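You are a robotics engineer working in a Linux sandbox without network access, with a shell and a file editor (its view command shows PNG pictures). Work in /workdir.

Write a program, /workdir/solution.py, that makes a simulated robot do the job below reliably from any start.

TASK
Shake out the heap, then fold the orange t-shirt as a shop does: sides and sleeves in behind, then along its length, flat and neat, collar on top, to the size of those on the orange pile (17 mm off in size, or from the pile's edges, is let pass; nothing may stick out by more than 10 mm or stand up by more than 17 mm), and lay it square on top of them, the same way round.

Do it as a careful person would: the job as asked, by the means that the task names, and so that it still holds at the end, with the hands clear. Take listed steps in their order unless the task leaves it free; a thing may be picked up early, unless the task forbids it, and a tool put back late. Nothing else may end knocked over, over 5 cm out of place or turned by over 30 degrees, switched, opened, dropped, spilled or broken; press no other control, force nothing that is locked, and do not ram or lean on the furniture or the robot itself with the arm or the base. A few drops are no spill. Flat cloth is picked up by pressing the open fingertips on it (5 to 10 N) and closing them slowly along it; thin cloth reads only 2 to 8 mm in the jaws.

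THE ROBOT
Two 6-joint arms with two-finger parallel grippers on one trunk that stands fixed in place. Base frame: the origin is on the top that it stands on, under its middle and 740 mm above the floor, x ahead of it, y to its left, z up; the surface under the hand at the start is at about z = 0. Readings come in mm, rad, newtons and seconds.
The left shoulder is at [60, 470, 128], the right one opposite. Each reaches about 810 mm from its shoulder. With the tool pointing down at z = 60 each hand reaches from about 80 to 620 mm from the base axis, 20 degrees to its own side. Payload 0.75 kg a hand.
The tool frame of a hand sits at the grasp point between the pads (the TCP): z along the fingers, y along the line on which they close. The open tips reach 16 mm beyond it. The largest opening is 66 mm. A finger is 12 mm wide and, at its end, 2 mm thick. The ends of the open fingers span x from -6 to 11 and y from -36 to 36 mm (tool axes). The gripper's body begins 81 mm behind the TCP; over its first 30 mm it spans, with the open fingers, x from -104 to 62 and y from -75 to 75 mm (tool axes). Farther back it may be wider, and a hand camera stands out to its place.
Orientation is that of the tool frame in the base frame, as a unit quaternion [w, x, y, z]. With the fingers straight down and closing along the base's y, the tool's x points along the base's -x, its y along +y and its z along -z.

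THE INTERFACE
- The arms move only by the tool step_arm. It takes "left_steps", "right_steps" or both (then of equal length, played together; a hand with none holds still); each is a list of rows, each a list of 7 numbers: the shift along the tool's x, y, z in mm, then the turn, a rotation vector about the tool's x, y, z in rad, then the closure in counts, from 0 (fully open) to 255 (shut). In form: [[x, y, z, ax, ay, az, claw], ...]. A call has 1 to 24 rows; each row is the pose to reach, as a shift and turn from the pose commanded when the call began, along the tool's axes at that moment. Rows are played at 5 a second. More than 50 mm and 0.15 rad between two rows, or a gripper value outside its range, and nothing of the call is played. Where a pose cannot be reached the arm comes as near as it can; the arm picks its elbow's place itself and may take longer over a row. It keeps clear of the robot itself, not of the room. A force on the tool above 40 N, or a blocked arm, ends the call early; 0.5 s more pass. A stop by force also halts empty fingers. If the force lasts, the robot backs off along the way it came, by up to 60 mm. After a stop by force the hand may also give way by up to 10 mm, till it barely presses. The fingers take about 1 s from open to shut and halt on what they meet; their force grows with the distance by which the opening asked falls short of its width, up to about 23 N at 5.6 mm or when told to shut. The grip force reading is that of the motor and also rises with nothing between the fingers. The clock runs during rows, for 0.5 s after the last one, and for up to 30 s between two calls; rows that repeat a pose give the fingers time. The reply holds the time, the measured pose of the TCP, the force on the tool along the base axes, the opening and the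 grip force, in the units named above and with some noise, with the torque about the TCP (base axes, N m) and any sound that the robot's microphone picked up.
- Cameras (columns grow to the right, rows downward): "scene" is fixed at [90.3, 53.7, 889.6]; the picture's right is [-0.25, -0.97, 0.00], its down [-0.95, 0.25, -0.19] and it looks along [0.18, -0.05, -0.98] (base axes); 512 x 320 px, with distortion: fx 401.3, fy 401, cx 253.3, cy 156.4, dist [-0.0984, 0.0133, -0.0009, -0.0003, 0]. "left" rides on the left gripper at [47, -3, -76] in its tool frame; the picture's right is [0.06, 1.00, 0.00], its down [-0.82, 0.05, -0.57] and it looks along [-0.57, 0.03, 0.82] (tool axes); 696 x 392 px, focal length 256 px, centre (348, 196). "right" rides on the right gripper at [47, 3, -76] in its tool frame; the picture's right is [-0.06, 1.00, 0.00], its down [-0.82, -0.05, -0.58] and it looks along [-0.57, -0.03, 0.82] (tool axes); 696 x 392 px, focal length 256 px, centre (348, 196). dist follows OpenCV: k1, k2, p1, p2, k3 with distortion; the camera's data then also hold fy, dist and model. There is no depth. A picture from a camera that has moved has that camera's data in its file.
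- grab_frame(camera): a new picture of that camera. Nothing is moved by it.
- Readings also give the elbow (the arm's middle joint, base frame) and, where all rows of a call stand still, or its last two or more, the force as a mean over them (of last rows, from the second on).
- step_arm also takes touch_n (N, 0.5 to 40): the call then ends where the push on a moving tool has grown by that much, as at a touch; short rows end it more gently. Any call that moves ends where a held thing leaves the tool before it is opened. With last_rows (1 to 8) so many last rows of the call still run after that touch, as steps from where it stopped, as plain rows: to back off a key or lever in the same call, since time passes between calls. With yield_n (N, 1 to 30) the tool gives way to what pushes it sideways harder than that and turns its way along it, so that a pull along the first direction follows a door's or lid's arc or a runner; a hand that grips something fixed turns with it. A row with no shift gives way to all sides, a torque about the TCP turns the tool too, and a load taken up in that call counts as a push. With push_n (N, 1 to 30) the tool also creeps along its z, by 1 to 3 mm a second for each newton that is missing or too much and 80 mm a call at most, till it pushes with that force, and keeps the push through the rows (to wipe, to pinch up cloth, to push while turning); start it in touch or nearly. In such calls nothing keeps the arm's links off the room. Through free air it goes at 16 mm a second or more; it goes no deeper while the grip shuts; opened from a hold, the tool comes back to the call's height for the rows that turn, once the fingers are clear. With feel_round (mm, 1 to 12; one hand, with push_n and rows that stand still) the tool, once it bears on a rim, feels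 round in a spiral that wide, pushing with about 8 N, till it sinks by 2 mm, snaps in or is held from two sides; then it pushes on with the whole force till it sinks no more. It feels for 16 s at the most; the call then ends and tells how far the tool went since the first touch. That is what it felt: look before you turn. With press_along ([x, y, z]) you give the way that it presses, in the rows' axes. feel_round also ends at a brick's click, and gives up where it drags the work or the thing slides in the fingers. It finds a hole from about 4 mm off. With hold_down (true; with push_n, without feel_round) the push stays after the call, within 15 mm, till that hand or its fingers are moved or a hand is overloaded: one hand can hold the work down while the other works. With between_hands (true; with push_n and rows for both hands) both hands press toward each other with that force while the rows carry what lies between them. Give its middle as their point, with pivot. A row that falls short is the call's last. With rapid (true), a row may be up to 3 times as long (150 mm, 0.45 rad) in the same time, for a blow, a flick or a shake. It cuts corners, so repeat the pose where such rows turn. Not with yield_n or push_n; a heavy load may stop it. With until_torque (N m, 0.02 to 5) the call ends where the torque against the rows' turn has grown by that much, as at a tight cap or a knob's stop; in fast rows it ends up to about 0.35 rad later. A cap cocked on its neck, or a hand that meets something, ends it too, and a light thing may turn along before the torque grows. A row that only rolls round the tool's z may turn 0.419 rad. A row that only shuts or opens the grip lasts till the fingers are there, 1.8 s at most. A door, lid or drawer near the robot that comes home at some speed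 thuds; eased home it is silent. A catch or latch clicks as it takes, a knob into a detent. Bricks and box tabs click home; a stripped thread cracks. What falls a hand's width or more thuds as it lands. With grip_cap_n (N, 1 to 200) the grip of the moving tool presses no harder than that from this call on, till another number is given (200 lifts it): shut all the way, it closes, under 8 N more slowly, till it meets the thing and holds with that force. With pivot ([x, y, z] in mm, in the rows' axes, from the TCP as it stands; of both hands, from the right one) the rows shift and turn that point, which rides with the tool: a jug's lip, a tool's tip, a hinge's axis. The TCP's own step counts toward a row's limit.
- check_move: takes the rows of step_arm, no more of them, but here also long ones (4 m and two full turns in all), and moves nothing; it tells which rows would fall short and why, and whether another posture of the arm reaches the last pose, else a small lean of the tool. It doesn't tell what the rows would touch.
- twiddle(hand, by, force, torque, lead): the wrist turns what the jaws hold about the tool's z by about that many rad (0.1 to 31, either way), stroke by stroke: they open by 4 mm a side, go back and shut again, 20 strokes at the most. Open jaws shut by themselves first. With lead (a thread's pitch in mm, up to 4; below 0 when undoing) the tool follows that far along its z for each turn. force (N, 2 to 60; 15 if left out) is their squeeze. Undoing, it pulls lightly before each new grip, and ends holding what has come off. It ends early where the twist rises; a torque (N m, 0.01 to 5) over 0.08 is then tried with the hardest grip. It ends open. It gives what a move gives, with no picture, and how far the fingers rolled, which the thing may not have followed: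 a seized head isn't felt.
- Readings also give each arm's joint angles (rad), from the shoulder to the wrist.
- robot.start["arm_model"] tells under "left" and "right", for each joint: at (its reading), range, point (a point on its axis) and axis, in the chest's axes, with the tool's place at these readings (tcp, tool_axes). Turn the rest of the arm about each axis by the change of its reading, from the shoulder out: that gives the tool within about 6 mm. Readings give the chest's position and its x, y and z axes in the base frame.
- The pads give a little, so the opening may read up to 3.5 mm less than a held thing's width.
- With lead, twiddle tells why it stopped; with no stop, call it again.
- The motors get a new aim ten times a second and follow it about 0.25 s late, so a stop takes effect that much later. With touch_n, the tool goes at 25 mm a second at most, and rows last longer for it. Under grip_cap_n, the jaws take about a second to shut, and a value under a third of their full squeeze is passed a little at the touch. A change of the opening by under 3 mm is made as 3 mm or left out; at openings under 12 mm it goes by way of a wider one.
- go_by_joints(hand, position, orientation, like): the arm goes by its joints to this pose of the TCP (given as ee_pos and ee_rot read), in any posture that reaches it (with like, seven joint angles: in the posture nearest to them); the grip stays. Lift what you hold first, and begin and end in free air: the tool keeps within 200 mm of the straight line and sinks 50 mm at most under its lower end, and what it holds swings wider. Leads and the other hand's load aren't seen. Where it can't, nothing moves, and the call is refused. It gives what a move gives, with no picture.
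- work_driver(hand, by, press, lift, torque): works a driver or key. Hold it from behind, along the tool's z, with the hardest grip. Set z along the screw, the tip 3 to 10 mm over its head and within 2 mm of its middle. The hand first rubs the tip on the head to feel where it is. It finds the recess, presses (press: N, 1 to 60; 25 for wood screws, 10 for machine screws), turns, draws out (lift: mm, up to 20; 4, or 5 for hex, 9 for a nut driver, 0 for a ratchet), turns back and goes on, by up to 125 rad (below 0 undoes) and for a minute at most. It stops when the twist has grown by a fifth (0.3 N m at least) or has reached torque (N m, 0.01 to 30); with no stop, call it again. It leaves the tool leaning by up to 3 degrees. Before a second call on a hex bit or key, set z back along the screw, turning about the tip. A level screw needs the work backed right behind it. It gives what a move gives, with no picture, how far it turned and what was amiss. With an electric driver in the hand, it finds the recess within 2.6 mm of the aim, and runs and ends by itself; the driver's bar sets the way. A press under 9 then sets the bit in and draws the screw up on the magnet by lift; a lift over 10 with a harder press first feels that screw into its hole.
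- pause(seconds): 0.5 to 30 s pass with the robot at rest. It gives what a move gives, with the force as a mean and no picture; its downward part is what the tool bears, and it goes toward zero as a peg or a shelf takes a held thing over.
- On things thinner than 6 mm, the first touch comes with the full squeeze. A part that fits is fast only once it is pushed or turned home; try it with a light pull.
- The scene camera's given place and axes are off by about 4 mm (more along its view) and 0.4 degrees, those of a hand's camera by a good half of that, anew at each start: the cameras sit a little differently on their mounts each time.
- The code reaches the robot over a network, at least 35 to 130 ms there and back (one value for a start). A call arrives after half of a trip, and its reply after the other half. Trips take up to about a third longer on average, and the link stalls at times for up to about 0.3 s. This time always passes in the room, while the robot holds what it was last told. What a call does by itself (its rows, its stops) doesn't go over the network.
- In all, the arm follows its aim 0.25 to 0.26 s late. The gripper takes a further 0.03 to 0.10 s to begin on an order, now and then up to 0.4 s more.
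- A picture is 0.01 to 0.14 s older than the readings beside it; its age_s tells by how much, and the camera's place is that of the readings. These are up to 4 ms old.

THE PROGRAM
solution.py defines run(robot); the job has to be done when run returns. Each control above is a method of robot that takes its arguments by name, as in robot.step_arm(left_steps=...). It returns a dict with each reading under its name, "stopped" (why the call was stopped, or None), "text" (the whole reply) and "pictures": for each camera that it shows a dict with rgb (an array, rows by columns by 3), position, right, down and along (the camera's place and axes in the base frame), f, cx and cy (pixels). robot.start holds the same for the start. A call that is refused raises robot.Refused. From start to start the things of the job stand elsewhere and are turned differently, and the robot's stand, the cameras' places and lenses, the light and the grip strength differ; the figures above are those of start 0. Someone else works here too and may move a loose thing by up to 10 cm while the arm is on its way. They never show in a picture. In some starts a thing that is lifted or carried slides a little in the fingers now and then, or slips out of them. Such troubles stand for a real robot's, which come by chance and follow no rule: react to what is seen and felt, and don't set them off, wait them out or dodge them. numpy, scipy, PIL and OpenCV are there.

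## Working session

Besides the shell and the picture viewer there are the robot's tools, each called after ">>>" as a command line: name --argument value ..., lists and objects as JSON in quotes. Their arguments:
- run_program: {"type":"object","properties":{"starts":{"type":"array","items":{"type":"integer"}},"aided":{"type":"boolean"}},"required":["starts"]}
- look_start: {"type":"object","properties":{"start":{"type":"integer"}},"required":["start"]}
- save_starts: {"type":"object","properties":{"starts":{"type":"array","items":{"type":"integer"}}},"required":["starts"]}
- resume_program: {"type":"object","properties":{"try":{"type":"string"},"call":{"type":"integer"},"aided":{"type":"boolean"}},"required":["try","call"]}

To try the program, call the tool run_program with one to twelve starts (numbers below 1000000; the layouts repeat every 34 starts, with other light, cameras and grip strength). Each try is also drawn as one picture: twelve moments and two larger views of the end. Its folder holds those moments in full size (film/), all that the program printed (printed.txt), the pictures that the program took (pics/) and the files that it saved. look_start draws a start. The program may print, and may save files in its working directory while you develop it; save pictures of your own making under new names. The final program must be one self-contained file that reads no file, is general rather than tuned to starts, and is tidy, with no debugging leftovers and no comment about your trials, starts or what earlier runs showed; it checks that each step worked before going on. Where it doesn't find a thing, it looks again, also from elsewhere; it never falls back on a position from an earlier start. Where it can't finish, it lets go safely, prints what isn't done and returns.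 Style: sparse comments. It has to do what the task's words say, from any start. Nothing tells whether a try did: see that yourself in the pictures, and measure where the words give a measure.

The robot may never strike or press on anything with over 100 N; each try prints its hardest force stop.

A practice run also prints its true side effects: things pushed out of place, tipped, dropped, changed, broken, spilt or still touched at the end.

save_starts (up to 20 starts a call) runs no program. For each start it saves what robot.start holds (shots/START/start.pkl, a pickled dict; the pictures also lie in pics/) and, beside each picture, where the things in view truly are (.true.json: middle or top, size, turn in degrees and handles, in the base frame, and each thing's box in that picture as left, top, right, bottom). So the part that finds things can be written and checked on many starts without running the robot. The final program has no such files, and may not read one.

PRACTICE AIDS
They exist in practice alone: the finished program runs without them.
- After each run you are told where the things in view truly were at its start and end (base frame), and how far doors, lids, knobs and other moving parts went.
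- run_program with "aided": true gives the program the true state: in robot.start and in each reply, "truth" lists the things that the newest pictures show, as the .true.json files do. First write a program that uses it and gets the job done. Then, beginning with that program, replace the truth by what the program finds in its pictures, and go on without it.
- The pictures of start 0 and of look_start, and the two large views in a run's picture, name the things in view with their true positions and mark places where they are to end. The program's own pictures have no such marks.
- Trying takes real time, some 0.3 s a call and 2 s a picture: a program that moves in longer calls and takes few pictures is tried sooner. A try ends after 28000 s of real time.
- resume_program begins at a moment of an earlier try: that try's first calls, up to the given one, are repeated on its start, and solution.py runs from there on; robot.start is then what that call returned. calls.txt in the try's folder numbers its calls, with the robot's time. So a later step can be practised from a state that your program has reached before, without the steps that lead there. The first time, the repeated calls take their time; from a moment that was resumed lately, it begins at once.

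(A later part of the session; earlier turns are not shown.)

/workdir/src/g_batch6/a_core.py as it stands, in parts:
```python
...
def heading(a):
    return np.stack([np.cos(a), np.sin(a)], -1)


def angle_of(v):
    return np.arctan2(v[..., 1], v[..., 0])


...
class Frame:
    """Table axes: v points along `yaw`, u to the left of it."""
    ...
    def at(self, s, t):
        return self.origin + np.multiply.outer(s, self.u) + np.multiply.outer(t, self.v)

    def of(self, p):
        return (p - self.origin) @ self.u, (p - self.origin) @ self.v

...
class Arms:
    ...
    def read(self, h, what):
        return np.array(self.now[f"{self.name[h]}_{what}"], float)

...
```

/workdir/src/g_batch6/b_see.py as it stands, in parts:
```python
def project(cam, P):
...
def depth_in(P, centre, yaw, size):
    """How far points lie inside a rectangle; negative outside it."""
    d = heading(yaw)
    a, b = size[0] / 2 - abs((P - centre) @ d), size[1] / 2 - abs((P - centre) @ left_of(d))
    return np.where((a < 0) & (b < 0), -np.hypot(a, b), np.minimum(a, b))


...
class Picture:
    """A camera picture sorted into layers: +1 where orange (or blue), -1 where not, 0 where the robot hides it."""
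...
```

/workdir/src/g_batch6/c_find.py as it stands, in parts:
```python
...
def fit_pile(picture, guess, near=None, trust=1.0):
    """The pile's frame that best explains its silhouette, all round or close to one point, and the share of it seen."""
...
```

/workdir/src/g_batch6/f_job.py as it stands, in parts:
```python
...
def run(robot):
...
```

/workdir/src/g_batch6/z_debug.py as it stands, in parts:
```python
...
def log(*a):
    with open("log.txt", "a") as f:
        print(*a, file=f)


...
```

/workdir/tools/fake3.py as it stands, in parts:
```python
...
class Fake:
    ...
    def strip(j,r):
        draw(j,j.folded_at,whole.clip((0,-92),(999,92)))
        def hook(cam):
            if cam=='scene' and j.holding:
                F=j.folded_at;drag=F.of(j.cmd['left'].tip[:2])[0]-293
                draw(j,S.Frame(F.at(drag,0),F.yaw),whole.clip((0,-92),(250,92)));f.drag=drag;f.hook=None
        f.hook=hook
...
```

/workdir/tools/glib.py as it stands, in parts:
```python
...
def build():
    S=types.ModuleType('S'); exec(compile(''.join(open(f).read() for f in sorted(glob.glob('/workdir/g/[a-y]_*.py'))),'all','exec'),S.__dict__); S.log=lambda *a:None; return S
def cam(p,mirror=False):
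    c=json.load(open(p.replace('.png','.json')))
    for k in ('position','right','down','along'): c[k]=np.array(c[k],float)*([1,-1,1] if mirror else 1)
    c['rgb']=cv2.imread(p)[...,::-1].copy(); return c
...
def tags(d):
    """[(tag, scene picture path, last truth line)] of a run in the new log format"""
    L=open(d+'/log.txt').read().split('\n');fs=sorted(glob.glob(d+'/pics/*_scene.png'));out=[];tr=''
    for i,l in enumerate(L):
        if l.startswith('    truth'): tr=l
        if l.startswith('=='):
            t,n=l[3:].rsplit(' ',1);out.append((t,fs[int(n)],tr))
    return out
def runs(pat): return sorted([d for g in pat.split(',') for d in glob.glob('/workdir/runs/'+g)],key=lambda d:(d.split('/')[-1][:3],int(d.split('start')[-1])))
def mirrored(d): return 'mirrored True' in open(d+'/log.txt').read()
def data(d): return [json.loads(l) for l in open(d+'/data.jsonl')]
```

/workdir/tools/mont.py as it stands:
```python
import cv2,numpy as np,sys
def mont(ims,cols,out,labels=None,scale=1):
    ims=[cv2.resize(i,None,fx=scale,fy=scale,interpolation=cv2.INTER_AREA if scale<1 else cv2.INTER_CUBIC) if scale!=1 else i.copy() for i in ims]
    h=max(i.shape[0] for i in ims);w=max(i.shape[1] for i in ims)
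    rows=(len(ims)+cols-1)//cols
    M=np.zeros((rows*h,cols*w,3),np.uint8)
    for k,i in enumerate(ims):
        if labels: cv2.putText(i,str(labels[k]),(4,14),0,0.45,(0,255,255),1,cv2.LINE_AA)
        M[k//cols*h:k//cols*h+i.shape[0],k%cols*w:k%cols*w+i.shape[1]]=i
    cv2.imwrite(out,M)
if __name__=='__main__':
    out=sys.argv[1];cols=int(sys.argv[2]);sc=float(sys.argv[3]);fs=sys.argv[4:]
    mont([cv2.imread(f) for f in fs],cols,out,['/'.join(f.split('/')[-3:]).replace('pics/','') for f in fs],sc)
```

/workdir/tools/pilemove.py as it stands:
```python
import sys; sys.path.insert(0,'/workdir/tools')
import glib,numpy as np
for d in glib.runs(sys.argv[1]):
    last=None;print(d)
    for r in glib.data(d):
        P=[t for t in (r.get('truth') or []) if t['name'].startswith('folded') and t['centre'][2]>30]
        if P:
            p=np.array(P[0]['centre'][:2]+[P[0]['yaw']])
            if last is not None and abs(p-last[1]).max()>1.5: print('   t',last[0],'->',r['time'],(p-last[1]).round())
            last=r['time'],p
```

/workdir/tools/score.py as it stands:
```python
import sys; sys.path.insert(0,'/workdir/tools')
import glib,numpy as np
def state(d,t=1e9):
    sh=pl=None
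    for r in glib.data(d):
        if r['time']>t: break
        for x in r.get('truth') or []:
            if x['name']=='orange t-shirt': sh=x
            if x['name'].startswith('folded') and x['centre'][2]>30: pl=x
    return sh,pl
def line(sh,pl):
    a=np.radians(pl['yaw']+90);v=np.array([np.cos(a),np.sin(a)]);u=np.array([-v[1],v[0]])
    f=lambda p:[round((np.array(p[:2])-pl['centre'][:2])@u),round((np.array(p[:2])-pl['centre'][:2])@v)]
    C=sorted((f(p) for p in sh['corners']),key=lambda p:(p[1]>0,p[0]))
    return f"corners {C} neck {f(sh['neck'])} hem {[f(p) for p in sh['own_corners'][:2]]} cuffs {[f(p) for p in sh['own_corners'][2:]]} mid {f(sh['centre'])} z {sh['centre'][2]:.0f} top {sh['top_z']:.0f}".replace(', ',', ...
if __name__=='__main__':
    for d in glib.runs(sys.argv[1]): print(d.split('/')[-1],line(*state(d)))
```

```bash
cd /workdir; cat > tools/towv.py <<'E'
import sys; sys.path.insert(0,'/workdir/tools')
import glib,numpy as np,re
S=glib.build()
for d in glib.runs(sys.argv[1]):
    L=open(d+'/log.txt').read()
    if '== laid' not in L: continue
    m=np.array([1,-1]) if glib.mirrored(d) else np.array([1,1])
    D=glib.data(d)
    P=[t for r in D for t in (r.get('truth') or []) if t['name'].startswith('folded') and t['centre'][2]>30]
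    p=P[-1];v=S.heading(np.radians(p['yaw']+90))*m;F=S.Frame(np.array(p['centre'][:2])*m,S.angle_of(v))
    t0=float(re.findall(r'\[t=([\d.]+)',L[:L.rindex('\nheld')])[-1]);t1=float(re.findall(r'\[t=([\d.]+)',L[:L.rindex('== landed')])[-1])
    print(d.split('start')[-1],re.search(r"'high': \d+",L).group(0),re.search(r'tow run.*',L).group(0),'|',re.search(r'stack \d+ \d+ .*',L).group(0),re.findall(r'held.*',L)[-1], 'pile',F.origin.round(),round(F.yaw,2))
    print('   ',[x.strip() for x in re.findall(r'sight.*|pile hand.*|last stop.*',L)])
    for r in D:
        if t0-0.01<=r['time']<=t1+7:
            sh=[t for t in r.get('truth') or [] if t['name']=='orange t-shirt']
            if not sh: continue
            f=lambda q:np.round(F.of(np.array(q[:2])*m)).astype(int).tolist()
            c={h:np.round(F.of(np.array(r['cmd'][h][0][:2]))).astype(int).tolist()+[int(r['cmd'][h][0][2])] for h in ('left','right')}
            sh=sh[0]
            print('   ',r['time'],c['left'],c['right'],'neck',f(sh['neck']),'hem',[f(q) for q in sh['own_corners'][:2]],'mid',f(sh['centre']),'top',sh['top_z'])
E
python3 tools/towv.py '026_*' | sed 's/, /,/g'
```

```text
476 'high': 130 tow run 120 lead 80 via [75 75] cost 57 strain 24 | stack 227 193 [257.  83.] -2.95 held [[23.0,-71.0],[23.0,74.0]] sides [ 94. -94.] pile [ 97. 257.] 0.09
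    ['pile hand [101. 252.] 0.038 scene [ 96. 260.] 0.094 0.96','pile hand [100. 253.] 0.049 scene [ 96. 260.] 0.094 0.96','last stop 0.0 0.66','sight left [ -1. 317.  70.] [ 21. -15.]','sight right [ 16. 181.  70.] [-3.  4.]']
    251.1 [-202,210,25] [-209,66,25] neck [-391,179] hem [[-382,115],[-343,193]] mid [-283,154] top 38.0
    254.7 [23,243,130] [10,84,130] neck [-129,211] hem [[-111,158],[-66,227]] mid [-33,187] top 146.0
    258.0 [73,76,130] [-55,36,130] neck [-8,215] hem [[-47,182],[44,171]] mid [10,120] top 153.0
    260.3 [59,-67,80] [-69,-88,80] neck [-17,117] hem [[-61,94],[31,80]] mid [-6,7] top 100.0
    261.3 [52,-78,72] [-73,-88,75] neck [-13,114] hem [[-60,93],[33,77]] mid [-5,4] top 90.0
    263.1 [52,-78,72] [-100,-87,88] neck [-13,113] hem [[-60,93],[33,76]] mid [-7,2] top 90.0
    264.2 [52,-78,72] [-100,-87,178] neck [-13,113] hem [[-59,93],[33,76]] mid [-7,2] top 90.0
    266.2 [52,-107,83] [-100,-87,178] neck [-13,114] hem [[-60,93],[33,76]] mid [-7,2] top 82.0
    267.4 [52,-107,173] [-100,-87,178] neck [-13,114] hem [[-60,93],[33,76]] mid [-7,2] top 82.0
478 'high': 290 tow run 170 lead 80 via [ 0 75] cost 36 strain 20 | stack 235 174 [238. 120.] -2.92 held [[21.0,-61.0],[23.0,64.0]] sides [ 86. -85.] pile [ 14. 248.] 0.05
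    ['pile hand [ 32. 264.] 0.059 scene [ 14. 248.] 0.029 0.99','pile hand [ 32. 264.] 0.062 scene [ 14. 248.] 0.032 0.99','last stop 0.0 0.66','sight left [-80. 311.  70.] [  5. -30.]','sight right [-71. 175.  70.] [ 5. 14.]']
    260.1 [-151,279,25] [-163,146,25] neck [-348,262] hem [[-310,205],[-290,278]] mid [-232,227] top 40.0
    262.4 [-23,235,170] [-68,116,170] neck [-137,190] hem [[-102,139],[-55,228]] mid [-80,182] top 192.0
    265.8 [42,56,152] [-55,53,152] neck [-37,154] hem [[-70,114],[34,128]] mid [-18,95] top 174.0
    267.9 [35,-87,80] [-51,-85,80] neck [-25,118] hem [[-72,82],[42,77]] mid [-16,2] top 98.0
    268.8 [27,-97,73] [-44,-90,79] neck [-21,111] hem [[-70,77],[46,67]] mid [-15,-5] top 98.0
    270.5 [27,-97,73] [-71,-90,92] neck [-21,110] hem [[-70,76],[45,64]] mid [-19,-7] top 92.0
    271.7 [27,-97,73] [-71,-90,182] neck [-21,110] hem [[-70,76],[45,64]] mid [-19,-7] top 93.0
    273.6 [28,-126,84] [-71,-90,182] neck [-21,110] hem [[-70,76],[45,65]] mid [-19,-7] top 94.0
    274.8 [28,-126,174] [-71,-90,182] neck [-21,110] hem [[-70,76],[45,65]] mid [-19,-7] top 94.0
480 'high': 88 tow run 170 lead 80 via [ 0 75] cost 33 strain 0 | stack 252 198 [232.  66.] -3.03 held [[35.0,-71.0],[23.0,71.0]] sides [ 92. -96.] pile [-17. 219.] -0.3
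    ['pile hand [-14. 212.] -0.3 scene [-10. 215.] -0.33 0.56','pile hand [-14. 212.] -0.3 scene [-10. 215.] -0.33 0.56','last stop 10.0 0.66','sight left [-74. 308.  70.] [ 0. -7.]','sight right [-110.  168.   70.] [15. 14.]']
    276.4 [-71,363,25] [-122,224,25] neck [-278,377] hem [[-241,300],[-184,392]] mid [-162,325] top 40.0
    279.4 [86,237,88] [-3,128,88] neck [-100,299] hem [[-76,212],[2,287]] mid [-3,223] top 111.0
    282.1 [60,77,88] [-70,65,88] neck [-26,254] hem [[-74,178],[39,175]] mid [-12,138] top 116.0
    284.8 [61,-66,80] [-61,-74,80] neck [-10,127] hem [[-66,63],[48,62]] mid [-5,8] top 111.0
    285.8 [55,-70,67] [-59,-80,73] neck [-12,126] hem [[-68,59],[47,58]] mid [-6,4] top 100.0
    287.8 [55,-70,67] [-93,-81,83] neck [-14,126] hem [[-70,59],[45,55]] mid [-12,2] top 100.0
    289.0 [55,-70,67] [-93,-81,173] neck [-13,124] hem [[-70,59],[45,56]] mid [-12,2] top 100.0
    290.1 [67,-73,78] [-93,-81,173] neck [-13,125] hem [[-67,57],[47,54]] mid [-8,-1] top 106.0
    291.1 [63,-77,71] [-93,-81,173] neck [-11,124] hem [[-67,56],[48,52]] mid [-7,-2] top 103.0
483 'high': 130 tow run 70 lead 80 via [-150   75] cost 78 strain 0 | stack 237 211 [195. -38.] -2.94 held [[23.0,73.0],[27.0,-79.0]] sides [102. -97.] pile [315. 154.] 3.02
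    ['pile hand [327. 169.] 3.024 scene [310. 148.] 3.009 1.0','pile hand [326. 170.] 3.031 scene [310. 148.] 3.012 1.0','last stop 0.0 0.66','sight left [410. 202.  70.] [-0. -0.]','sight right [388.  67.  70.] [-5.  6.]']
    321.3 [250,161,25] [183,6,25] neck [384,-31] hem [[340,-9],[320,100]] mid [284,52] top 42.0
    324.7 [38,221,130] [19,69,130] neck [172,76] hem [[136,110],[75,198]] mid [78,137] top 141.0
    328.0 [-83,73,130] [46,7,130] neck [110,156] hem [[68,135],[-32,121]] mid [16,91] top 155.0
    330.3 [-68,-87,80] [83,-76,80] neck [45,126] hem [[31,78],[-49,10]] mid [10,0] top 110.0
    331.3 [-71,-90,72] [78,-80,72] neck [45,125] hem [[30,75],[-49,8]] mid [9,-3] top 103.0
    338.2 [-71,-90,72] [107,-80,83] neck [45,125] hem [[30,74],[-50,7]] mid [10,-5] top 103.0
488 'high': 290 tow run 70 lead 140 via [   0 -150] cost 83 strain 20 | stack 222 198 [263.  43.] -3.0 held [[25.0,69.0],[17.0,-77.0]] sides [ 94. -98.] pile [321. 254.] -3.05
    ['pile hand [330. 251.] -3.038 scene [320. 252.] -3.038 0.81','pile hand [330. 252.] -3.034 scene [320. 252.] -3.038 0.81','last stop 0.0 0.66','sight left [405. 328.  70.] [  3. -14.]','sight right [415. 191.  70.] [ 4. 13.]']
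    295.1 [226,146,25] [210,-7,25] neck [401,85] hem [[372,113],[355,5]] mid [294,68] top 40.0
    297.3 [161,146,119] [136,-7,119] neck [309,82] hem [[268,113],[261,6]] mid [208,67] top 135.0
    300.1 [-18,98,148] [56,-25,148] neck [124,113] hem [[79,121],[137,-14]] mid [64,55] top 175.0
    303.5 [-57,-81,80] [66,-95,80] neck [26,102] hem [[-11,74],[131,19]] mid [30,-13] top 107.0
    304.5 [-55,-85,70] [57,-96,74] neck [27,100] hem [[-10,72],[131,13]] mid [28,-16] top 97.0
    306.3 [-55,-85,70] [83,-95,92] neck [28,98] hem [[-9,72],[135,17]] mid [32,-15] top 97.0
    307.5 [-55,-85,70] [114,-74,182] neck [28,98] hem [[-10,72],[135,17]] mid [32,-15] top 97.0
    309.9 [-56,-113,81] [114,-74,182] neck [28,98] hem [[-9,72],[136,17]] mid [32,-16] top 82.0
    311.1 [-56,-113,171] [114,-74,182] neck [28,98] hem [[-9,72],[136,17]] mid [32,-16] top 82.0
498 'high': 88 tow run 70 lead 140 via [-75 150] cost 66 strain 10 | stack 250 174 [ 148. -115.] -3.04 held [[27.0,72.0],[23.0,-73.0]] sides [ 94. -92.] pile [342. 134.] 2.86
    ['pile hand [326. 131.] 2.913 scene [332. 141.] 2.909 1.0','pile hand [326. 131.] 2.909 scene [332. 141.] 2.913 1.0','last stop 0.0 0.66','sight left [437. 185.  70.] [-10. -19.]','sight right [402.  52.  70.] [-6. 14.]']
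    340.7 [352,178,25] [278,43,25] neck [440,66] hem [[345,47],[405,119]] mid [405,63] top 63.0
    345.0 [-27,240,88] [-43,94,88] neck [111,169] hem [[13,107],[6,207]] mid [71,152] top 109.0
    348.2 [-78,80,88] [29,23,88] neck [53,161] hem [[38,63],[-53,128]] mid [43,119] top 113.0
    350.6 [-62,-73,80] [54,-80,80] neck [21,90] hem [[63,-38],[-49,-4]] mid [30,33] top 105.0
    351.6 [-62,-75,66] [48,-79,69] neck [21,89] hem [[59,-40],[-50,-4]] mid [29,30] top 98.0
    354.4 [-62,-75,66] [77,-81,81] neck [22,87] hem [[70,-40],[-48,-6]] mid [33,30] top 99.0
    355.6 [-62,-75,66] [77,-81,171] neck [22,87] hem [[70,-39],[-48,-6]] mid [33,30] top 99.0
    357.6 [-63,-104,77] [77,-81,171] neck [22,88] hem [[70,-39],[-48,-6]] mid [33,31] top 98.0
501 'high': 290 tow run 230 lead 80 via [0 0] cost 34 strain 10 | stack 236 191 [175. 157.] -2.91 held [[25.0,-62.0],[24.0,73.0]] sides [ 95. -87.] pile [-81. 216.] -0.09
    ['pile hand [-62. 229.] -0.044 scene [-78. 202.] -0.07 1.0','pile hand [-62. 229.] -0.044 scene [-78. 202.] -0.07 1.0','last stop 60.0 0.66','sight left [-165.  275.   70.] [ -2. -17.]','sight right [-126.   98.   70.] [-6. 10.]']
    219.4 [-28,325,25] [-77,194,25] neck [-221,331] hem [[-194,288],[-157,338]] mid [-113,284] top 45.0
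    222.2 [22,254,89] [-115,225,89] neck [-91,396] hem [[-106,344],[-42,344]] mid [-59,289] top 111.0
    224.3 [9,90,142] [-116,87,142] neck [-78,203] hem [[-110,145],[-3,150]] mid [-53,118] top 162.0
    226.9 [-5,-38,80] [-117,-44,80] neck [-79,137] hem [[-112,98],[-26,110]] mid [-64,31] top 93.0
    227.9 [-12,-46,71] [-116,-51,92] neck [-84,130] hem [[-116,81],[-29,100]] mid [-65,20] top 95.0
    229.8 [-12,-46,71] [-152,-50,103] neck [-84,129] hem [[-114,83],[-29,100]] mid [-67,18] top 87.0
    230.8 [-12,-46,71] [-152,-50,193] neck [-84,129] hem [[-114,83],[-29,100]] mid [-67,18] top 87.0
    232.4 [31,-86,78] [-152,-50,193] neck [-51,111] hem [[-92,59],[9,63]] mid [-36,-13] top 94.0
    233.4 [25,-92,72] [-152,-50,193] neck [-48,108] hem [[-91,59],[10,60]] mid [-35,-15] top 94.0
502 'high': 130 tow run 120 lead 80 via [75 75] cost 51 strain 1 | stack 238 182 [229.  39.] -2.95 held [[26.0,-64.0],[27.0,76.0]] sides [ 91. -90.] pile [ 33. 199.] 0.07
    ['pile hand [ 56. 224.] 0.055 scene [ 37. 188.] 0.081 1.0','pile hand [ 54. 224.] 0.059 scene [ 37. 188.] 0.081 1.0','last stop 0.0 0.66','sight left [-60. 247.  70.] [27. -2.]','sight right [-44. 111.  70.] [-18.  12.]']
    265.2 [-167,249,25] [-189,107,25] neck [-372,231] hem [[-341,168],[-296,215]] mid [-254,194] top 41.0
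    268.6 [28,244,130] [-16,87,130] neck [-137,232] hem [[-102,175],[-49,214]] mid [-39,189] top 151.0
    272.0 [64,79,130] [-66,31,130] neck [-29,203] hem [[-56,160],[5,141]] mid [-7,107] top 152.0
    274.4 [50,-59,80] [-76,-100,80] neck [-28,118] hem [[-61,73],[-3,49]] mid [-18,-3] top 102.0
    275.5 [47,-70,75] [-72,-105,72] neck [-24,111] hem [[-58,67],[-1,41]] mid [-16,-11] top 97.0
    278.6 [47,-70,75] [-103,-104,82] neck [-24,110] hem [[-58,66],[-1,40]] mid [-16,-12] top 97.0
    279.8 [47,-70,75] [-103,-104,172] neck [-23,110] hem [[-57,66],[-1,40]] mid [-16,-12] top 97.0
```

```bash
cd /workdir; cat > tools/sightv.py <<'E'
import sys; sys.path.insert(0,'/workdir/tools')
import glib,numpy as np,re,glob,cv2,json
from mont import mont
S=glib.build()
ims=[];lab=[]
for d in glib.runs(sys.argv[1]):
    L=open(d+'/log.txt').read()
    if 'sight left' not in L: continue
    mir=glib.mirrored(d)
    stack=[f for t,f,_ in glib.tags(d) if t=='stack'][0]
    fs=sorted(glob.glob(d+'/pics/*.png'));k=fs.index(stack)
    hs=[f for f in fs[:k] if 'scene' not in f][-2:]
    nums=lambda s:[float(x) for x in re.findall(r'-?\d+\.?\d*',s)]
    p=nums(re.findall(r'pile hand.*',L)[-1])
    pile=S.Frame(p[3:5],p[5]) if p[6]>0.5 else S.Frame(p[:2],p[2])
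    for h,f in zip(('left','right'),hs):
        q=nums(re.search('sight '+h+'.*',L).group(0));tip=np.array(q[:2])
        c=glib.cam(f,mir);pic=S.Picture(c)
        F=S.fit_pile(pic,pile,tip)[0]
        im=c['rgb'][...,::-1].copy()
        def draw(F,size,z,col):
            a,b=size[1]/2,size[0]/2;C=np.array([(-a,-b),(a,-b),(a,b),(-a,b),(-a,-b)])
            C=np.concatenate([np.linspace(x,y,40) for x,y in zip(C,C[1:])]);P=F.at(*C.T);P=np.c_[P,np.full(len(P),z)]
            ok=(P-c['position'])@c['along']>15
            for u in S.project(c,P[ok]): cv2.circle(im,tuple(np.round(u).astype(int).clip(-999,9999).tolist()),1,col,-1)
        draw(F,S.PILE,41,(0,255,0));draw(F,S.PILE,19,(0,160,0));draw(F,S.BOARD,8,(255,0,0));draw(pile,S.PILE,41,(0,0,255))
        ims.append(im);lab.append(d.split('start')[-1]+' '+h+' '+str(q[3:]))
mont(ims,4,'/workdir/view/a.png',lab)
E
python3 tools/sightv.py '026_*'
```

```text
(no output)
```

View /workdir/view/a.png

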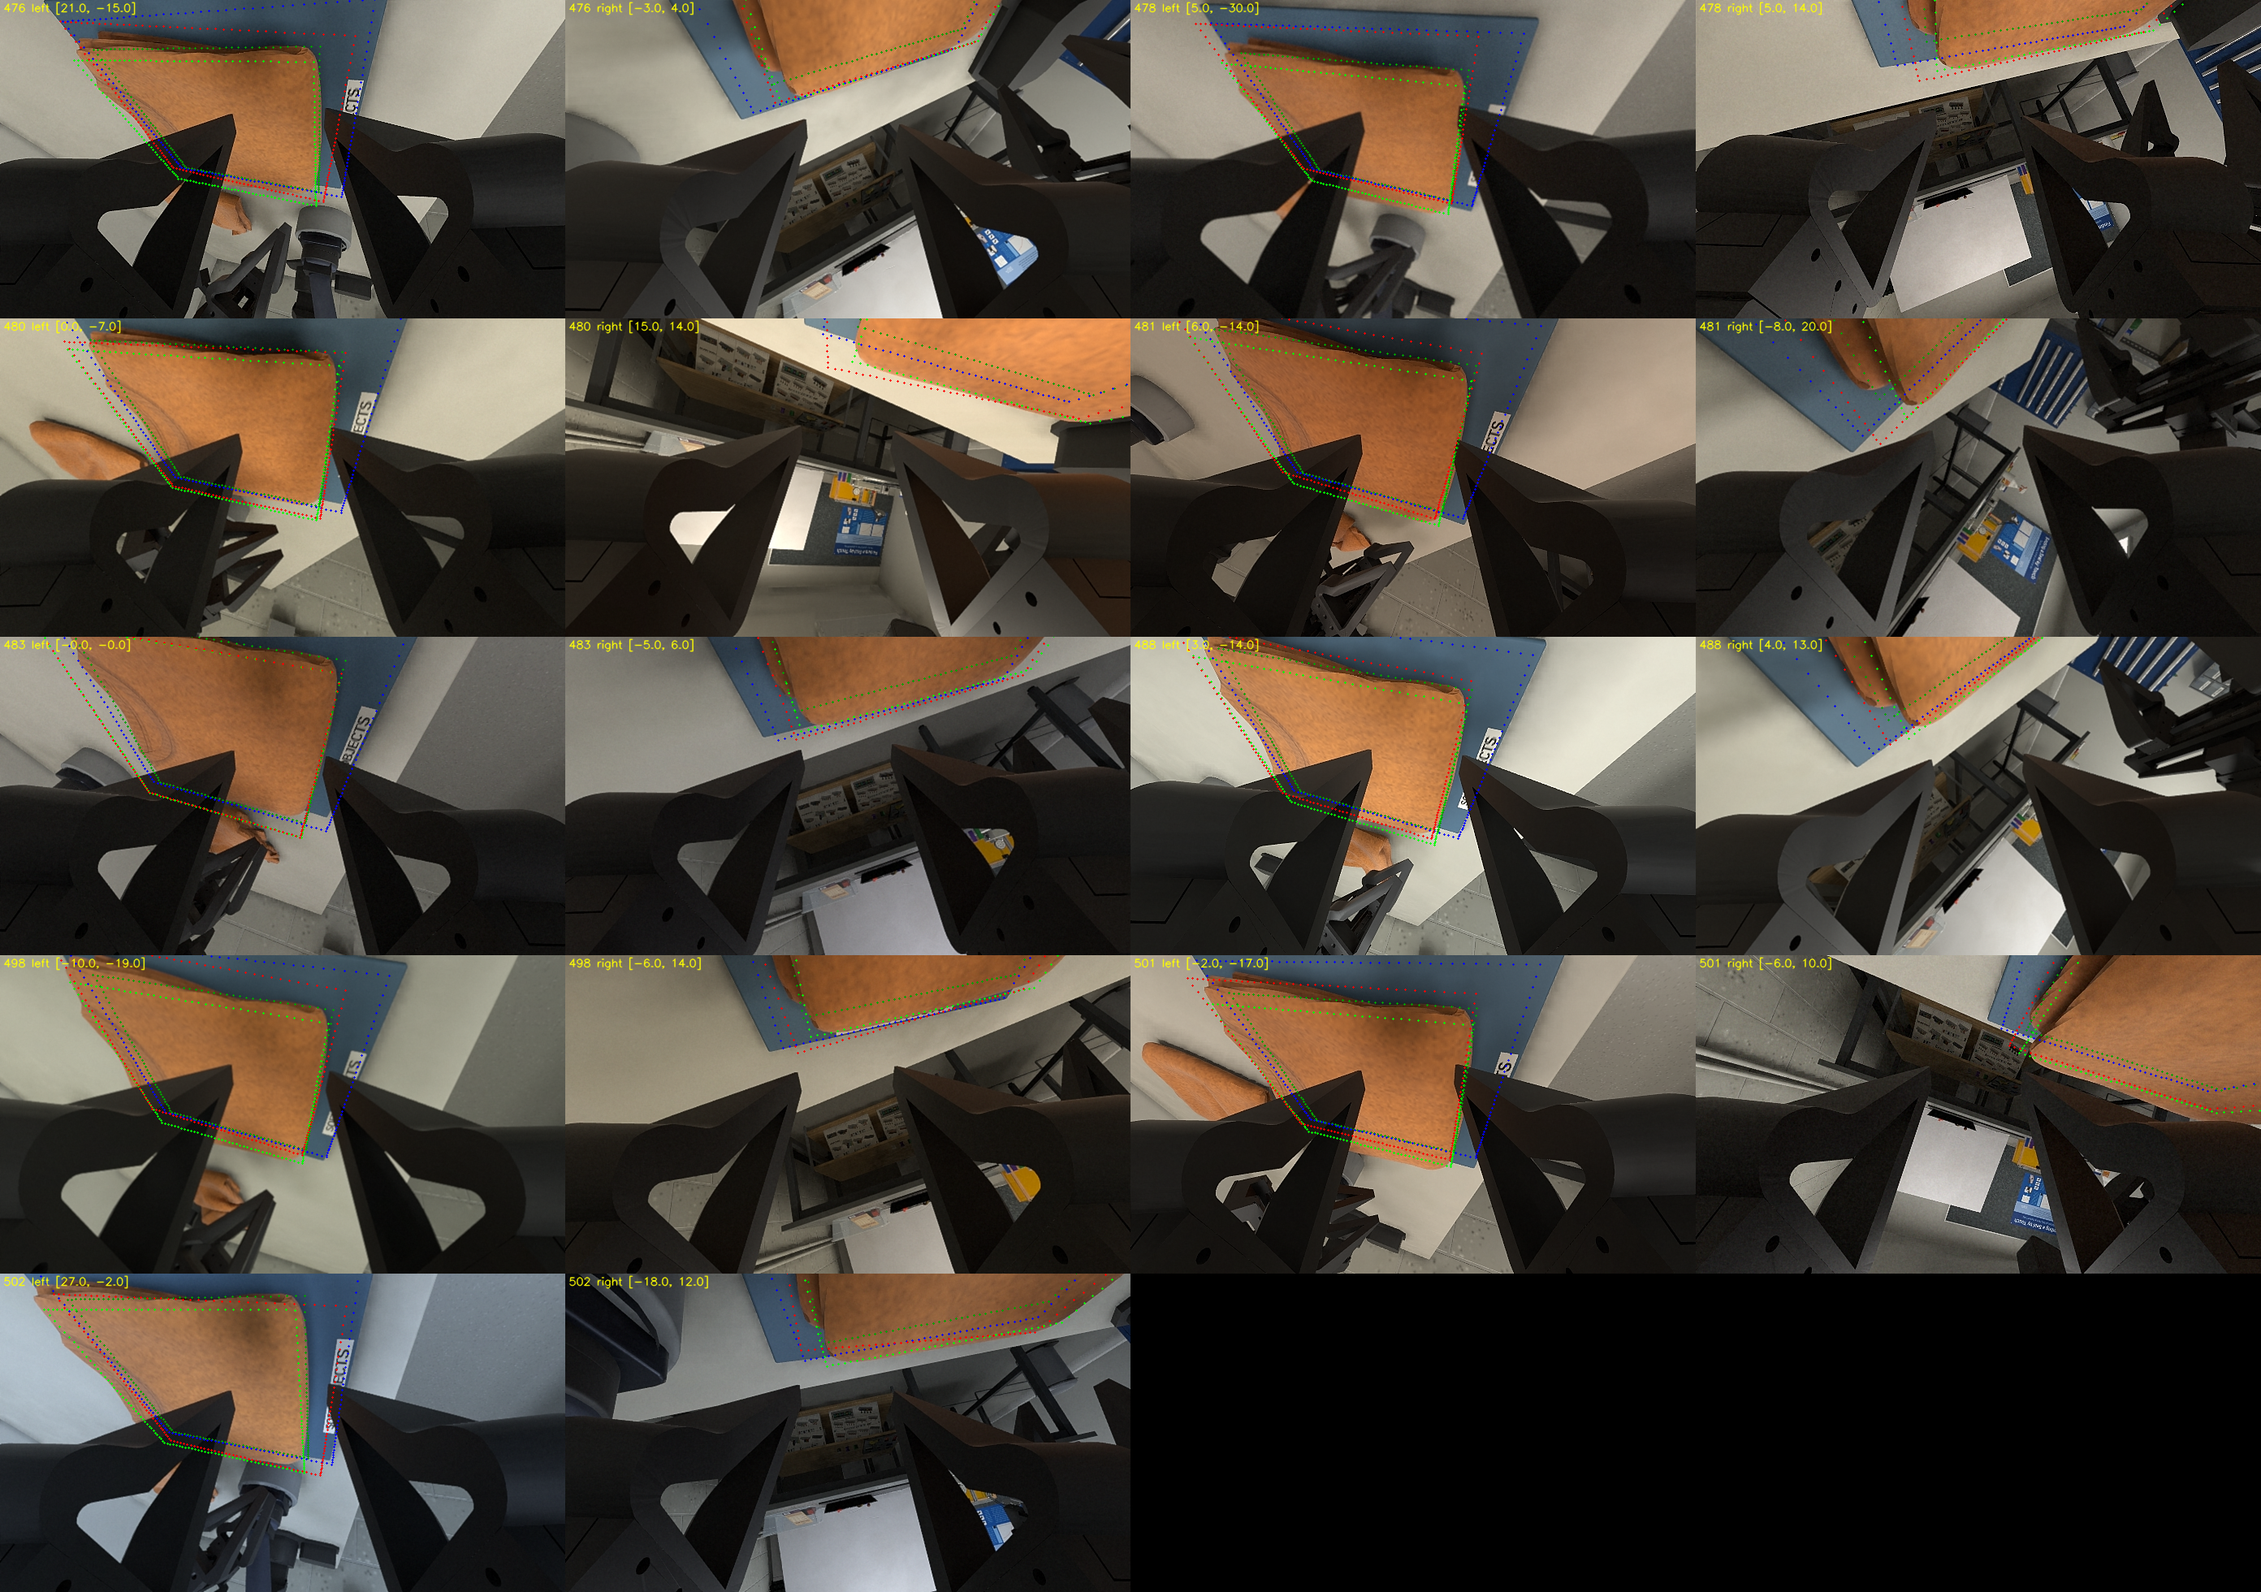

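```bash
cd /workdir; grep -l nudge runs/*/log.txt | while read f; do grep -c "^nudge" $f | grep -v '^0' >/dev/null && { echo $f; grep -E "^nudge|^over|overhang" $f; }; done; python3 tools/score.py '020_*,022_*,024_*' | awk '$NF>70' | cut -c1-190; python3 tools/pilemove.py '026_*'; cat runs/026_start476/pics/*scene.true.json 2>/dev/null | head -5; python3 - <<'E'
import sys; sys.path.insert(0,'/workdir/tools')
import glib,json
D=glib.data('/workdir/runs/026_start476')
print(json.dumps(D[-1]['truth'],indent=0).replace('\n',' ')[:3000])
E
```

```text
runs/020_start103/log.txt
over [  9. -11.   7.   8.]
nudge [   9. -117.] 8 shift [11. -6.]
over [  9. -11.   7.   8.]
nudge [   5. -117.] 8 shift [ 9. -4.]
over [ 10. -11.   5.   7.]
runs/020_start104/log.txt
over [ -4. -19.  27.  13.]
nudge [-121.  -38.] 17 shift [ -2. -17.]
runs/020_start105/log.txt
over [ 21. -13.   0.  -7.]
nudge [116. -36.] 12 shift [ 6. 11.]
over [ 22. -13.   0.  -7.]
nudge [116. -38.] 13 shift [ 4. 10.]
over [ 22. -13.   0.  -7.]
runs/020_start107/log.txt
over [ -2.  12.  80. -15.]
nudge [-175.  -44.] 43 shift [12. 46.]
over [ -2.  13.  78. -18.]
nudge [-173.  -34.] 42 shift [ 3. 55.]
over [ -2.  13.  80. -17.]
runs/020_start110/log.txt
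over [-12.   3.  22.  -7.]
nudge [-116.  -30.] 19 shift [-6. 10.]
over [-12.   4.  14.  -8.]
nudge [-109.    6.] 14 shift [ 4. 11.]
runs/020_start113/log.txt
over [ 68. -12.  -1.  -0.]
nudge [163. -18.] 37 shift [0. 0.]
over [ 65. -12.   1.  -0.]
nudge [159. -17.] 34 shift [ 0. -0.]
over [ 67. -12.   1.  -0.]
runs/020_start114/log.txt
over [ -2.  35.  36. -18.]
nudge [-50. 155.] 28 shift [-34. -13.]
over [ -2.  35.  36. -18.]
nudge [-50. 155.] 29 shift [-34. -13.]
over [ -2.  35.  36. -18.]
runs/020_start119/log.txt
over [22. -8. -7. -0.]
nudge [116. -45.] 16 shift [4. 8.]
over [22. -9. -7.  0.]
nudge [116. -45.] 16 shift [3. 8.]
over [21. -9. -7.  0.]
020_start102 corners [[-107,-80],[84,-107],[-68,115],[97,88]] neck [19,93] hem [[53,91],[-22,114]] cuffs [[54,7],[-34,5]] mid [4,-6] z 63 top 91
020_start103 corners [[-98,-110],[98,-110],[-95,88],[98,73]] neck [-9,75] hem [[48,87],[-68,82]] cuffs [[25,-13],[-29,4]] mid [-6,-19] z 62 top 86
020_start104 corners [[-126,-123],[92,-76],[-96,71],[65,78]] neck [-12,69] hem [[-5,23],[-74,59]] cuffs [[-21,-31],[75,-62]] mid [-31,-33] z 67 top 102
020_start105 corners [[-63,-91],[113,-94],[-74,69],[103,77]] neck [8,73] hem [[48,59],[-12,64]] cuffs [[61,15],[25,-33]] mid [31,-20] z 70 top 102
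020_start107 corners [[-85,-85],[128,-103],[-96,51],[81,85]] neck [-1,64] hem [[33,71],[75,63]] cuffs [[-31,-3],[52,-16]] mid [23,-27] z 65 top 95
020_start110 corners [[-104,-86],[75,-95],[-102,116],[88,115]] neck [6,96] hem [[40,120],[-68,113]] cuffs [[19,15],[-14,-30]] mid [-10,2] z 63 top 90
020_start113 corners [[-92,-23],[44,-117],[-78,90],[208,29]] neck [17,-39] hem [[39,68],[-47,86]] cuffs [[105,8],[208,22]] mid [52,-6] z 57 top 103
020_start114 corners [[-112,-90],[82,-106],[-89,114],[80,96]] neck [-13,78] hem [[34,80],[-50,107]] cuffs [[28,-7],[-45,8]] mid [-11,-7] z 62 top 92
020_start119 corners [[-65,-76],[104,-92],[-71,77],[82,98]] neck [28,75] hem [[30,94],[114,-70]] cuffs [[33,-13],[-5,-28]] mid [26,-22] z 72 top 111
020_start123 corners [[117,197],[174,292],[336,155],[371,294]] neck [169,241] hem [[237,235],[234,202]] cuffs [[124,210],[169,264]] mid [256,239] z 28 top 111
020_start126 corners [[-88,193],[-85,5],[84,19],[88,187]] neck [4,179] hem [[10,167],[-44,189]] cuffs [[28,139],[-37,87]] mid [0,97] z 48 top 91
022_start170 corners [[-103,-103],[3,-101],[-116,109],[54,130]] neck [-57,125] hem [[2,72],[-105,64]] cuffs [[-15,32],[-50,80]] mid [-37,11] z 65 top 95
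022_start172 corners [[-75,-70],[19,-92],[-62,144],[98,127]] neck [0,151] hem [[2,89],[-39,79]] cuffs [[-30,50],[27,94]] mid [-6,27] z 70 top 104
022_start173 corners [[-118,-49],[-6,-89],[-82,139],[81,119]] neck [10,131] hem [[33,84],[-66,104]] cuffs [[-19,98],[-3,78]] mid [-23,31] z 68 top 102
022_start174 corners [[-88,-92],[25,-88],[-92,117],[64,135]] neck [-12,128] hem [[15,71],[-54,67]] cuffs [[-28,41],[38,80]] mid [-14,17] z 68 top 103
022_start180 corners [[-97,-80],[41,-70],[-116,143],[44,125]] neck [-73,140] hem [[-8,54],[-52,53]] cuffs [[-84,94],[-54,74]] mid [-37,21] z 65 top 97
022_start182 corners [[-92,-99],[17,-98],[-116,131],[102,116]] neck [-81,125] hem [[-77,52],[-53,31]] cuffs [[54,130],[-27,46]] mid [-19,15] z 65 top 101
022_start195 corners [[-85,-100],[12,-79],[-116,118],[68,125]] neck [-54,122] hem [[31,119],[-56,85]] cuffs [[-110,-23],[13,68]] mid [-28,19] z 64 top 92
024_start204 corners [[-74,-97],[87,-95],[-70,116],[72,93]] neck [-31,122] hem [[18,83],[-59,69]] cuffs [[-53,-29],[-48,24]] mid [-9,-2] z 66 top 96
/workdir/runs/026_start476
   t 258.0 -> 260.3 [-2.  0.  0.]
/workdir/runs/026_start477
/workdir/runs/026_start478
/workdir/runs/026_start480
   t 282.1 -> 284.8 [-10.  -2.   0.]
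/workdir/runs/026_start481
/workdir/runs/026_start483
/workdir/runs/026_start484
/workdir/runs/026_start488
/workdir/runs/026_start498
   t 348.2 -> 350.6 [10. -2. -3.]
/workdir/runs/026_start501
/workdir/runs/026_start502
   t 272.0 -> 274.4 [-3.  1.  0.]
/workdir/runs/026_start504
[ { "name": "orange t-shirt", "centre": [ 100.0, -250.0, 62.0 ], "corners": [ [ -6.0, -317.0, 69.0 ], [ 193.0, -353.0, 73.0 ], [ 211.0, -166.0, 59.0 ], [ 10.0, -151.0, 59.0 ] ], "top_z": 82.0, "own_corners": [ [ 195.0, -205.0, 60.0 ], [ 170.0, -297.0, 57.0 ], [ 133.0, -320.0, 60.0 ], [ 158.0, -223.0, 58.0 ] ], "lies_open": 0.28, "neck": [ 212.0, -254.0, 49.0 ] }, { "name": "folded orange t-shirt", "centre": [ 97.0, -257.0, 39.0 ], "size": [ 189.0, 229.0, 21.0 ], "yaw": -95.0, "tilt": 0, "foot_top_z": [ 29.0, 50.0 ] }, { "name": "folded orange t-shirt", "centre": [ 109.0, -259.0, 18.0 ], "size": [ 189.0, 229.0, 21.0 ], "yaw": -98.0, "tilt": 0, "foot_top_z": [ 6.0, 30.0 ] }, { "name": "shirt board", "centre": [ 96.0, -252.0, 4.0 ], "size": [ 230.0, 280.0, 8.0 ], "yaw": -97.0, "tilt": 0, "foot_top_z": [ 0.0, 8.0 ] } ]
```

```bash
cd /workdir; cat > tools/cam6.py <<'E'
import sys; sys.path.insert(0,'/workdir/tools')
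import glib,numpy as np,re,glob,cv2,json
from scipy.spatial.transform import Rotation as Ro
from scipy.optimize import minimize
from mont import mont
S=glib.build()
def things(d):
    T={}
    for r in glib.data(d):
        for t in r.get('truth') or []:
            k='top' if t['name'].startswith('folded') and t['centre'][2]>30 else 'low' if t['name'].startswith('folded') else 'board' if t['name']=='shirt board' else None
            if k and k not in T: T[k]=S.Frame(t['centre'][:2],np.radians(t['yaw']+90))
    return T
def moved(c,x):
    # x: shift of the fingertip (mm), turn about it (deg)
    tip=c['position']+c['tipoff'];Q=Ro.from_rotvec(np.radians(x[3:])).as_matrix()
    return {**c,'position':tip+x[:3]-Q@c['tipoff'],**{k:Q@c[k] for k in('right','down','along')}}
CAM={'left':([47,-3,-76],[.06,1,0],[-.82,.05,-.57],[-.57,.03,.82]),'right':([47,3,-76],[-.06,1,0],[-.82,-.05,-.58],[-.57,-.03,.82])}
def load(f):
    c=glib.cam(f);h='left' if 'left' in f.split('/')[-1] else 'right'
    o,a,b,e=map(np.array,CAM[h]);R=np.array([c['right'],c['down'],c['along']]).T@np.linalg.inv(np.array([a,b,e]).T)
    c['tipoff']=R@(np.array([0,0,16])-o);c['R']=R;return c
def fit(c,T,size=(219,187),off=-5,show=False):
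    pic=S.Picture(c);H,W=c['rgb'].shape[:2];v,u=np.mgrid[0:H:2,0:W:2];u=u.ravel();v=v.ravel()
    O,B=pic.layers['orange'][v,u],pic.layers['blue'][v,u];nx,ny=(u-c['cx'])/c['f'],(v-c['cy'])/c['f']
    def model(x,k):
        m=moved(c,x);D=nx[k,None]*m['right']+ny[k,None]*m['down']+m['along'];e=m['position'];dz=np.minimum(D[:,2],-1e-2)
        on=lambda z:e[:2]+D[:,:2]*((z-e[2])/dz)[:,None]
        sh=np.max([S.depth_in(on(z),T[n].at(0,off),T[n].yaw,np.array(size)-2*r) for n,z,r in(('top',40,0),('top',47,4),('top',33,4),('low',19,0),('low',12,4))],0)
        bd=np.maximum(*(S.depth_in(on(z),T['board'].origin,T['board'].yaw,S.BOARD) for z in(0,8)))
        return sh,bd
    x=np.zeros(6)
    for w in (14,7,3,2):
        sh,bd=model(x,slice(None));k=np.flatnonzero((abs(bd)<5*w)|(abs(sh)<5*w))
        def cost(x):
            sh,bd=model(x,k);o=np.tanh(sh/w);b=np.tanh(np.minimum(bd,-sh)/w)
            return -(O[k]@o+B[k]@b)/10+0.02*(x[:3]@x[:3])/4+0.02*x[3:]@x[3:]
        x=minimize(cost,x,method='BFGS',options=dict(eps=1e-2,maxiter=60)).x
    if not show: return x
    im=c['rgb'][...,::-1].copy();sh,bd=model(x,slice(None))
    for m,col in((abs(sh)<.6,(0,255,0)),((abs(bd)<.6)&(sh<0),(0,0,255))): im[v[m],u[m]]=col;im[v[m],u[m]+1]=col;im[v[m]+1,u[m]]=col
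    return x,im
if __name__=='__main__':
    ims=[];lab=[]
    for d in glib.runs(sys.argv[1]):
        L=open(d+'/log.txt').read()
        if 'sight left' not in L: continue
        T=things(d);m=np.array([1,-1,1]) if glib.mirrored(d) else np.ones(3)
        if len(T)<3: continue
        stack=[f for t,f,_ in glib.tags(d) if t=='stack'][0]
        fs=sorted(glob.glob(d+'/pics/*.png'));hs=[f for f in fs[:fs.index(stack)] if 'scene' not in f][-3:]
        for n,f in zip(('over','left','right'),hs):
            c=load(f);x,im=fit(c,T,show=True);ims.append(im);lab.append(d.split('start')[-1]+n)
            print(d.split('start')[-1],n,'tip',np.round((c['position']+c['tipoff'])*m),'true-read',np.round(x[:3]*m,1),'turn(tool axes)',np.round(c['R'].T@x[3:],1))
    mont(ims,3,'/workdir/view/a.png',lab)
E
time OMP_NUM_THREADS=1 python3 tools/cam6.py '026_*'
```

```text
476 over tip [ 75. 256. 360.] true-read [10.6 -3.5 16.2] turn(tool axes) [-1.1  1.7  3.3]
476 left tip [  7. 321.  96.] true-read [-21.5  11.6  -8.5] turn(tool axes) [ 2.9 -6.2  4.4]
476 right tip [ 16. 184. 100.] true-read [ -3.6 -11.9  -7.8] turn(tool axes) [-3.9 -0.3  2.8]
478 over tip [-16. 248. 362.] true-read [ 7.8  2.3 19. ] turn(tool axes) [-1.1  4.3 -3.4]
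478 left tip [-76. 315.  98.] true-read [-10.8  16.1 -20.6] turn(tool axes) [ 5.7 -3.3  1.5]
478 right tip [-67. 171.  93.] true-read [ -9.9 -15.2   0.9] turn(tool axes) [-5.3  2.3  0.1]
480 over tip [-33. 215. 364.] true-read [19.9 -8.  21.3] turn(tool axes) [0.7 2.3 1.8]
480 left tip [-71. 310. 102.] true-read [-8.2  8.8  7.4] turn(tool axes) [ 3.6 -2.6  0.4]
480 right tip [-104.  170.   98.] true-read [  0.4 -11.6  -0.9] turn(tool axes) [  6.6 -12.4  -1.5]
481 over tip [358. 264. 359.] true-read [-13.4   4.2  14.4] turn(tool axes) [ 2.7  3.2 -2.6]
481 left tip [399. 332.  94.] true-read [ 2.4 14.2 -6.3] turn(tool axes) [ 7.5 -0.3 -0.2]
481 right tip [448. 205.  93.] true-read [ 24.  -11.5  -6.1] turn(tool axes) [-2.9  1.3  6.1]
483 over tip [293. 127. 350.] true-read [-19.2  10.2  24.9] turn(tool axes) [2.1 2.7 3.4]
483 left tip [413. 202.  97.] true-read [13.4 17.   5.2] turn(tool axes) [ 3.9 -7.4  0.1]
483 right tip [387.  65.  96.] true-read [4.5 2.4 3.4] turn(tool axes) [-3.3 -4.8 -1.7]
488 over tip [341. 283. 362.] true-read [-25.8   5.5  17. ] turn(tool axes) [-2.9  1.8 -0.6]
488 left tip [407. 332.  98.] true-read [ 8.3  7.5 -4.1] turn(tool axes) [ 4.7 -2.7  1.6]
488 right tip [415. 185. 100.] true-read [ 12.2 -17.1 -13.7] turn(tool axes) [-8.9  1.4  2.7]
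498 over tip [311. 117. 366.] true-read [-17.8   6.2   1.4] turn(tool axes) [ 2.8 -2.4  2.2]
498 left tip [438. 184. 102.] true-read [ 12.1   3.3 -15.9] turn(tool axes) [ 4.5 -1.8  2.2]
498 right tip [400.  49.  98.] true-read [ 15.2 -23.5 -14.6] turn(tool axes) [-6.5 -2.  -2.1]
501 over tip [-109.  213.  354.] true-read [14.6 -4.1 18.4] turn(tool axes) [-1.6  4.9 -3.2]
501 left tip [-162.  277.   93.] true-read [ -7.4  16.  -15.1] turn(tool axes) [ 5.2  0.2 -1.5]
501 right tip [-125.   97.   96.] true-read [-23.2   8.2 -19.1] turn(tool axes) [-1.2 -5.4 -6.5]
502 over tip [  9. 190. 355.] true-read [ 5.9 -2.9 21.2] turn(tool axes) [-3.2  4.3 -2.2]
502 left tip [-57. 248.  94.] true-read [-25.1  13.4   0.9] turn(tool axes) [-0.7 -2.   0.6]
502 right tip [-40. 109.  98.] true-read [-18.1  -5.  -19.4] turn(tool axes) [-6.5  3.8  3.7]
real	3m54.584s
user	3m24.953s
sys	0m0.653s
```

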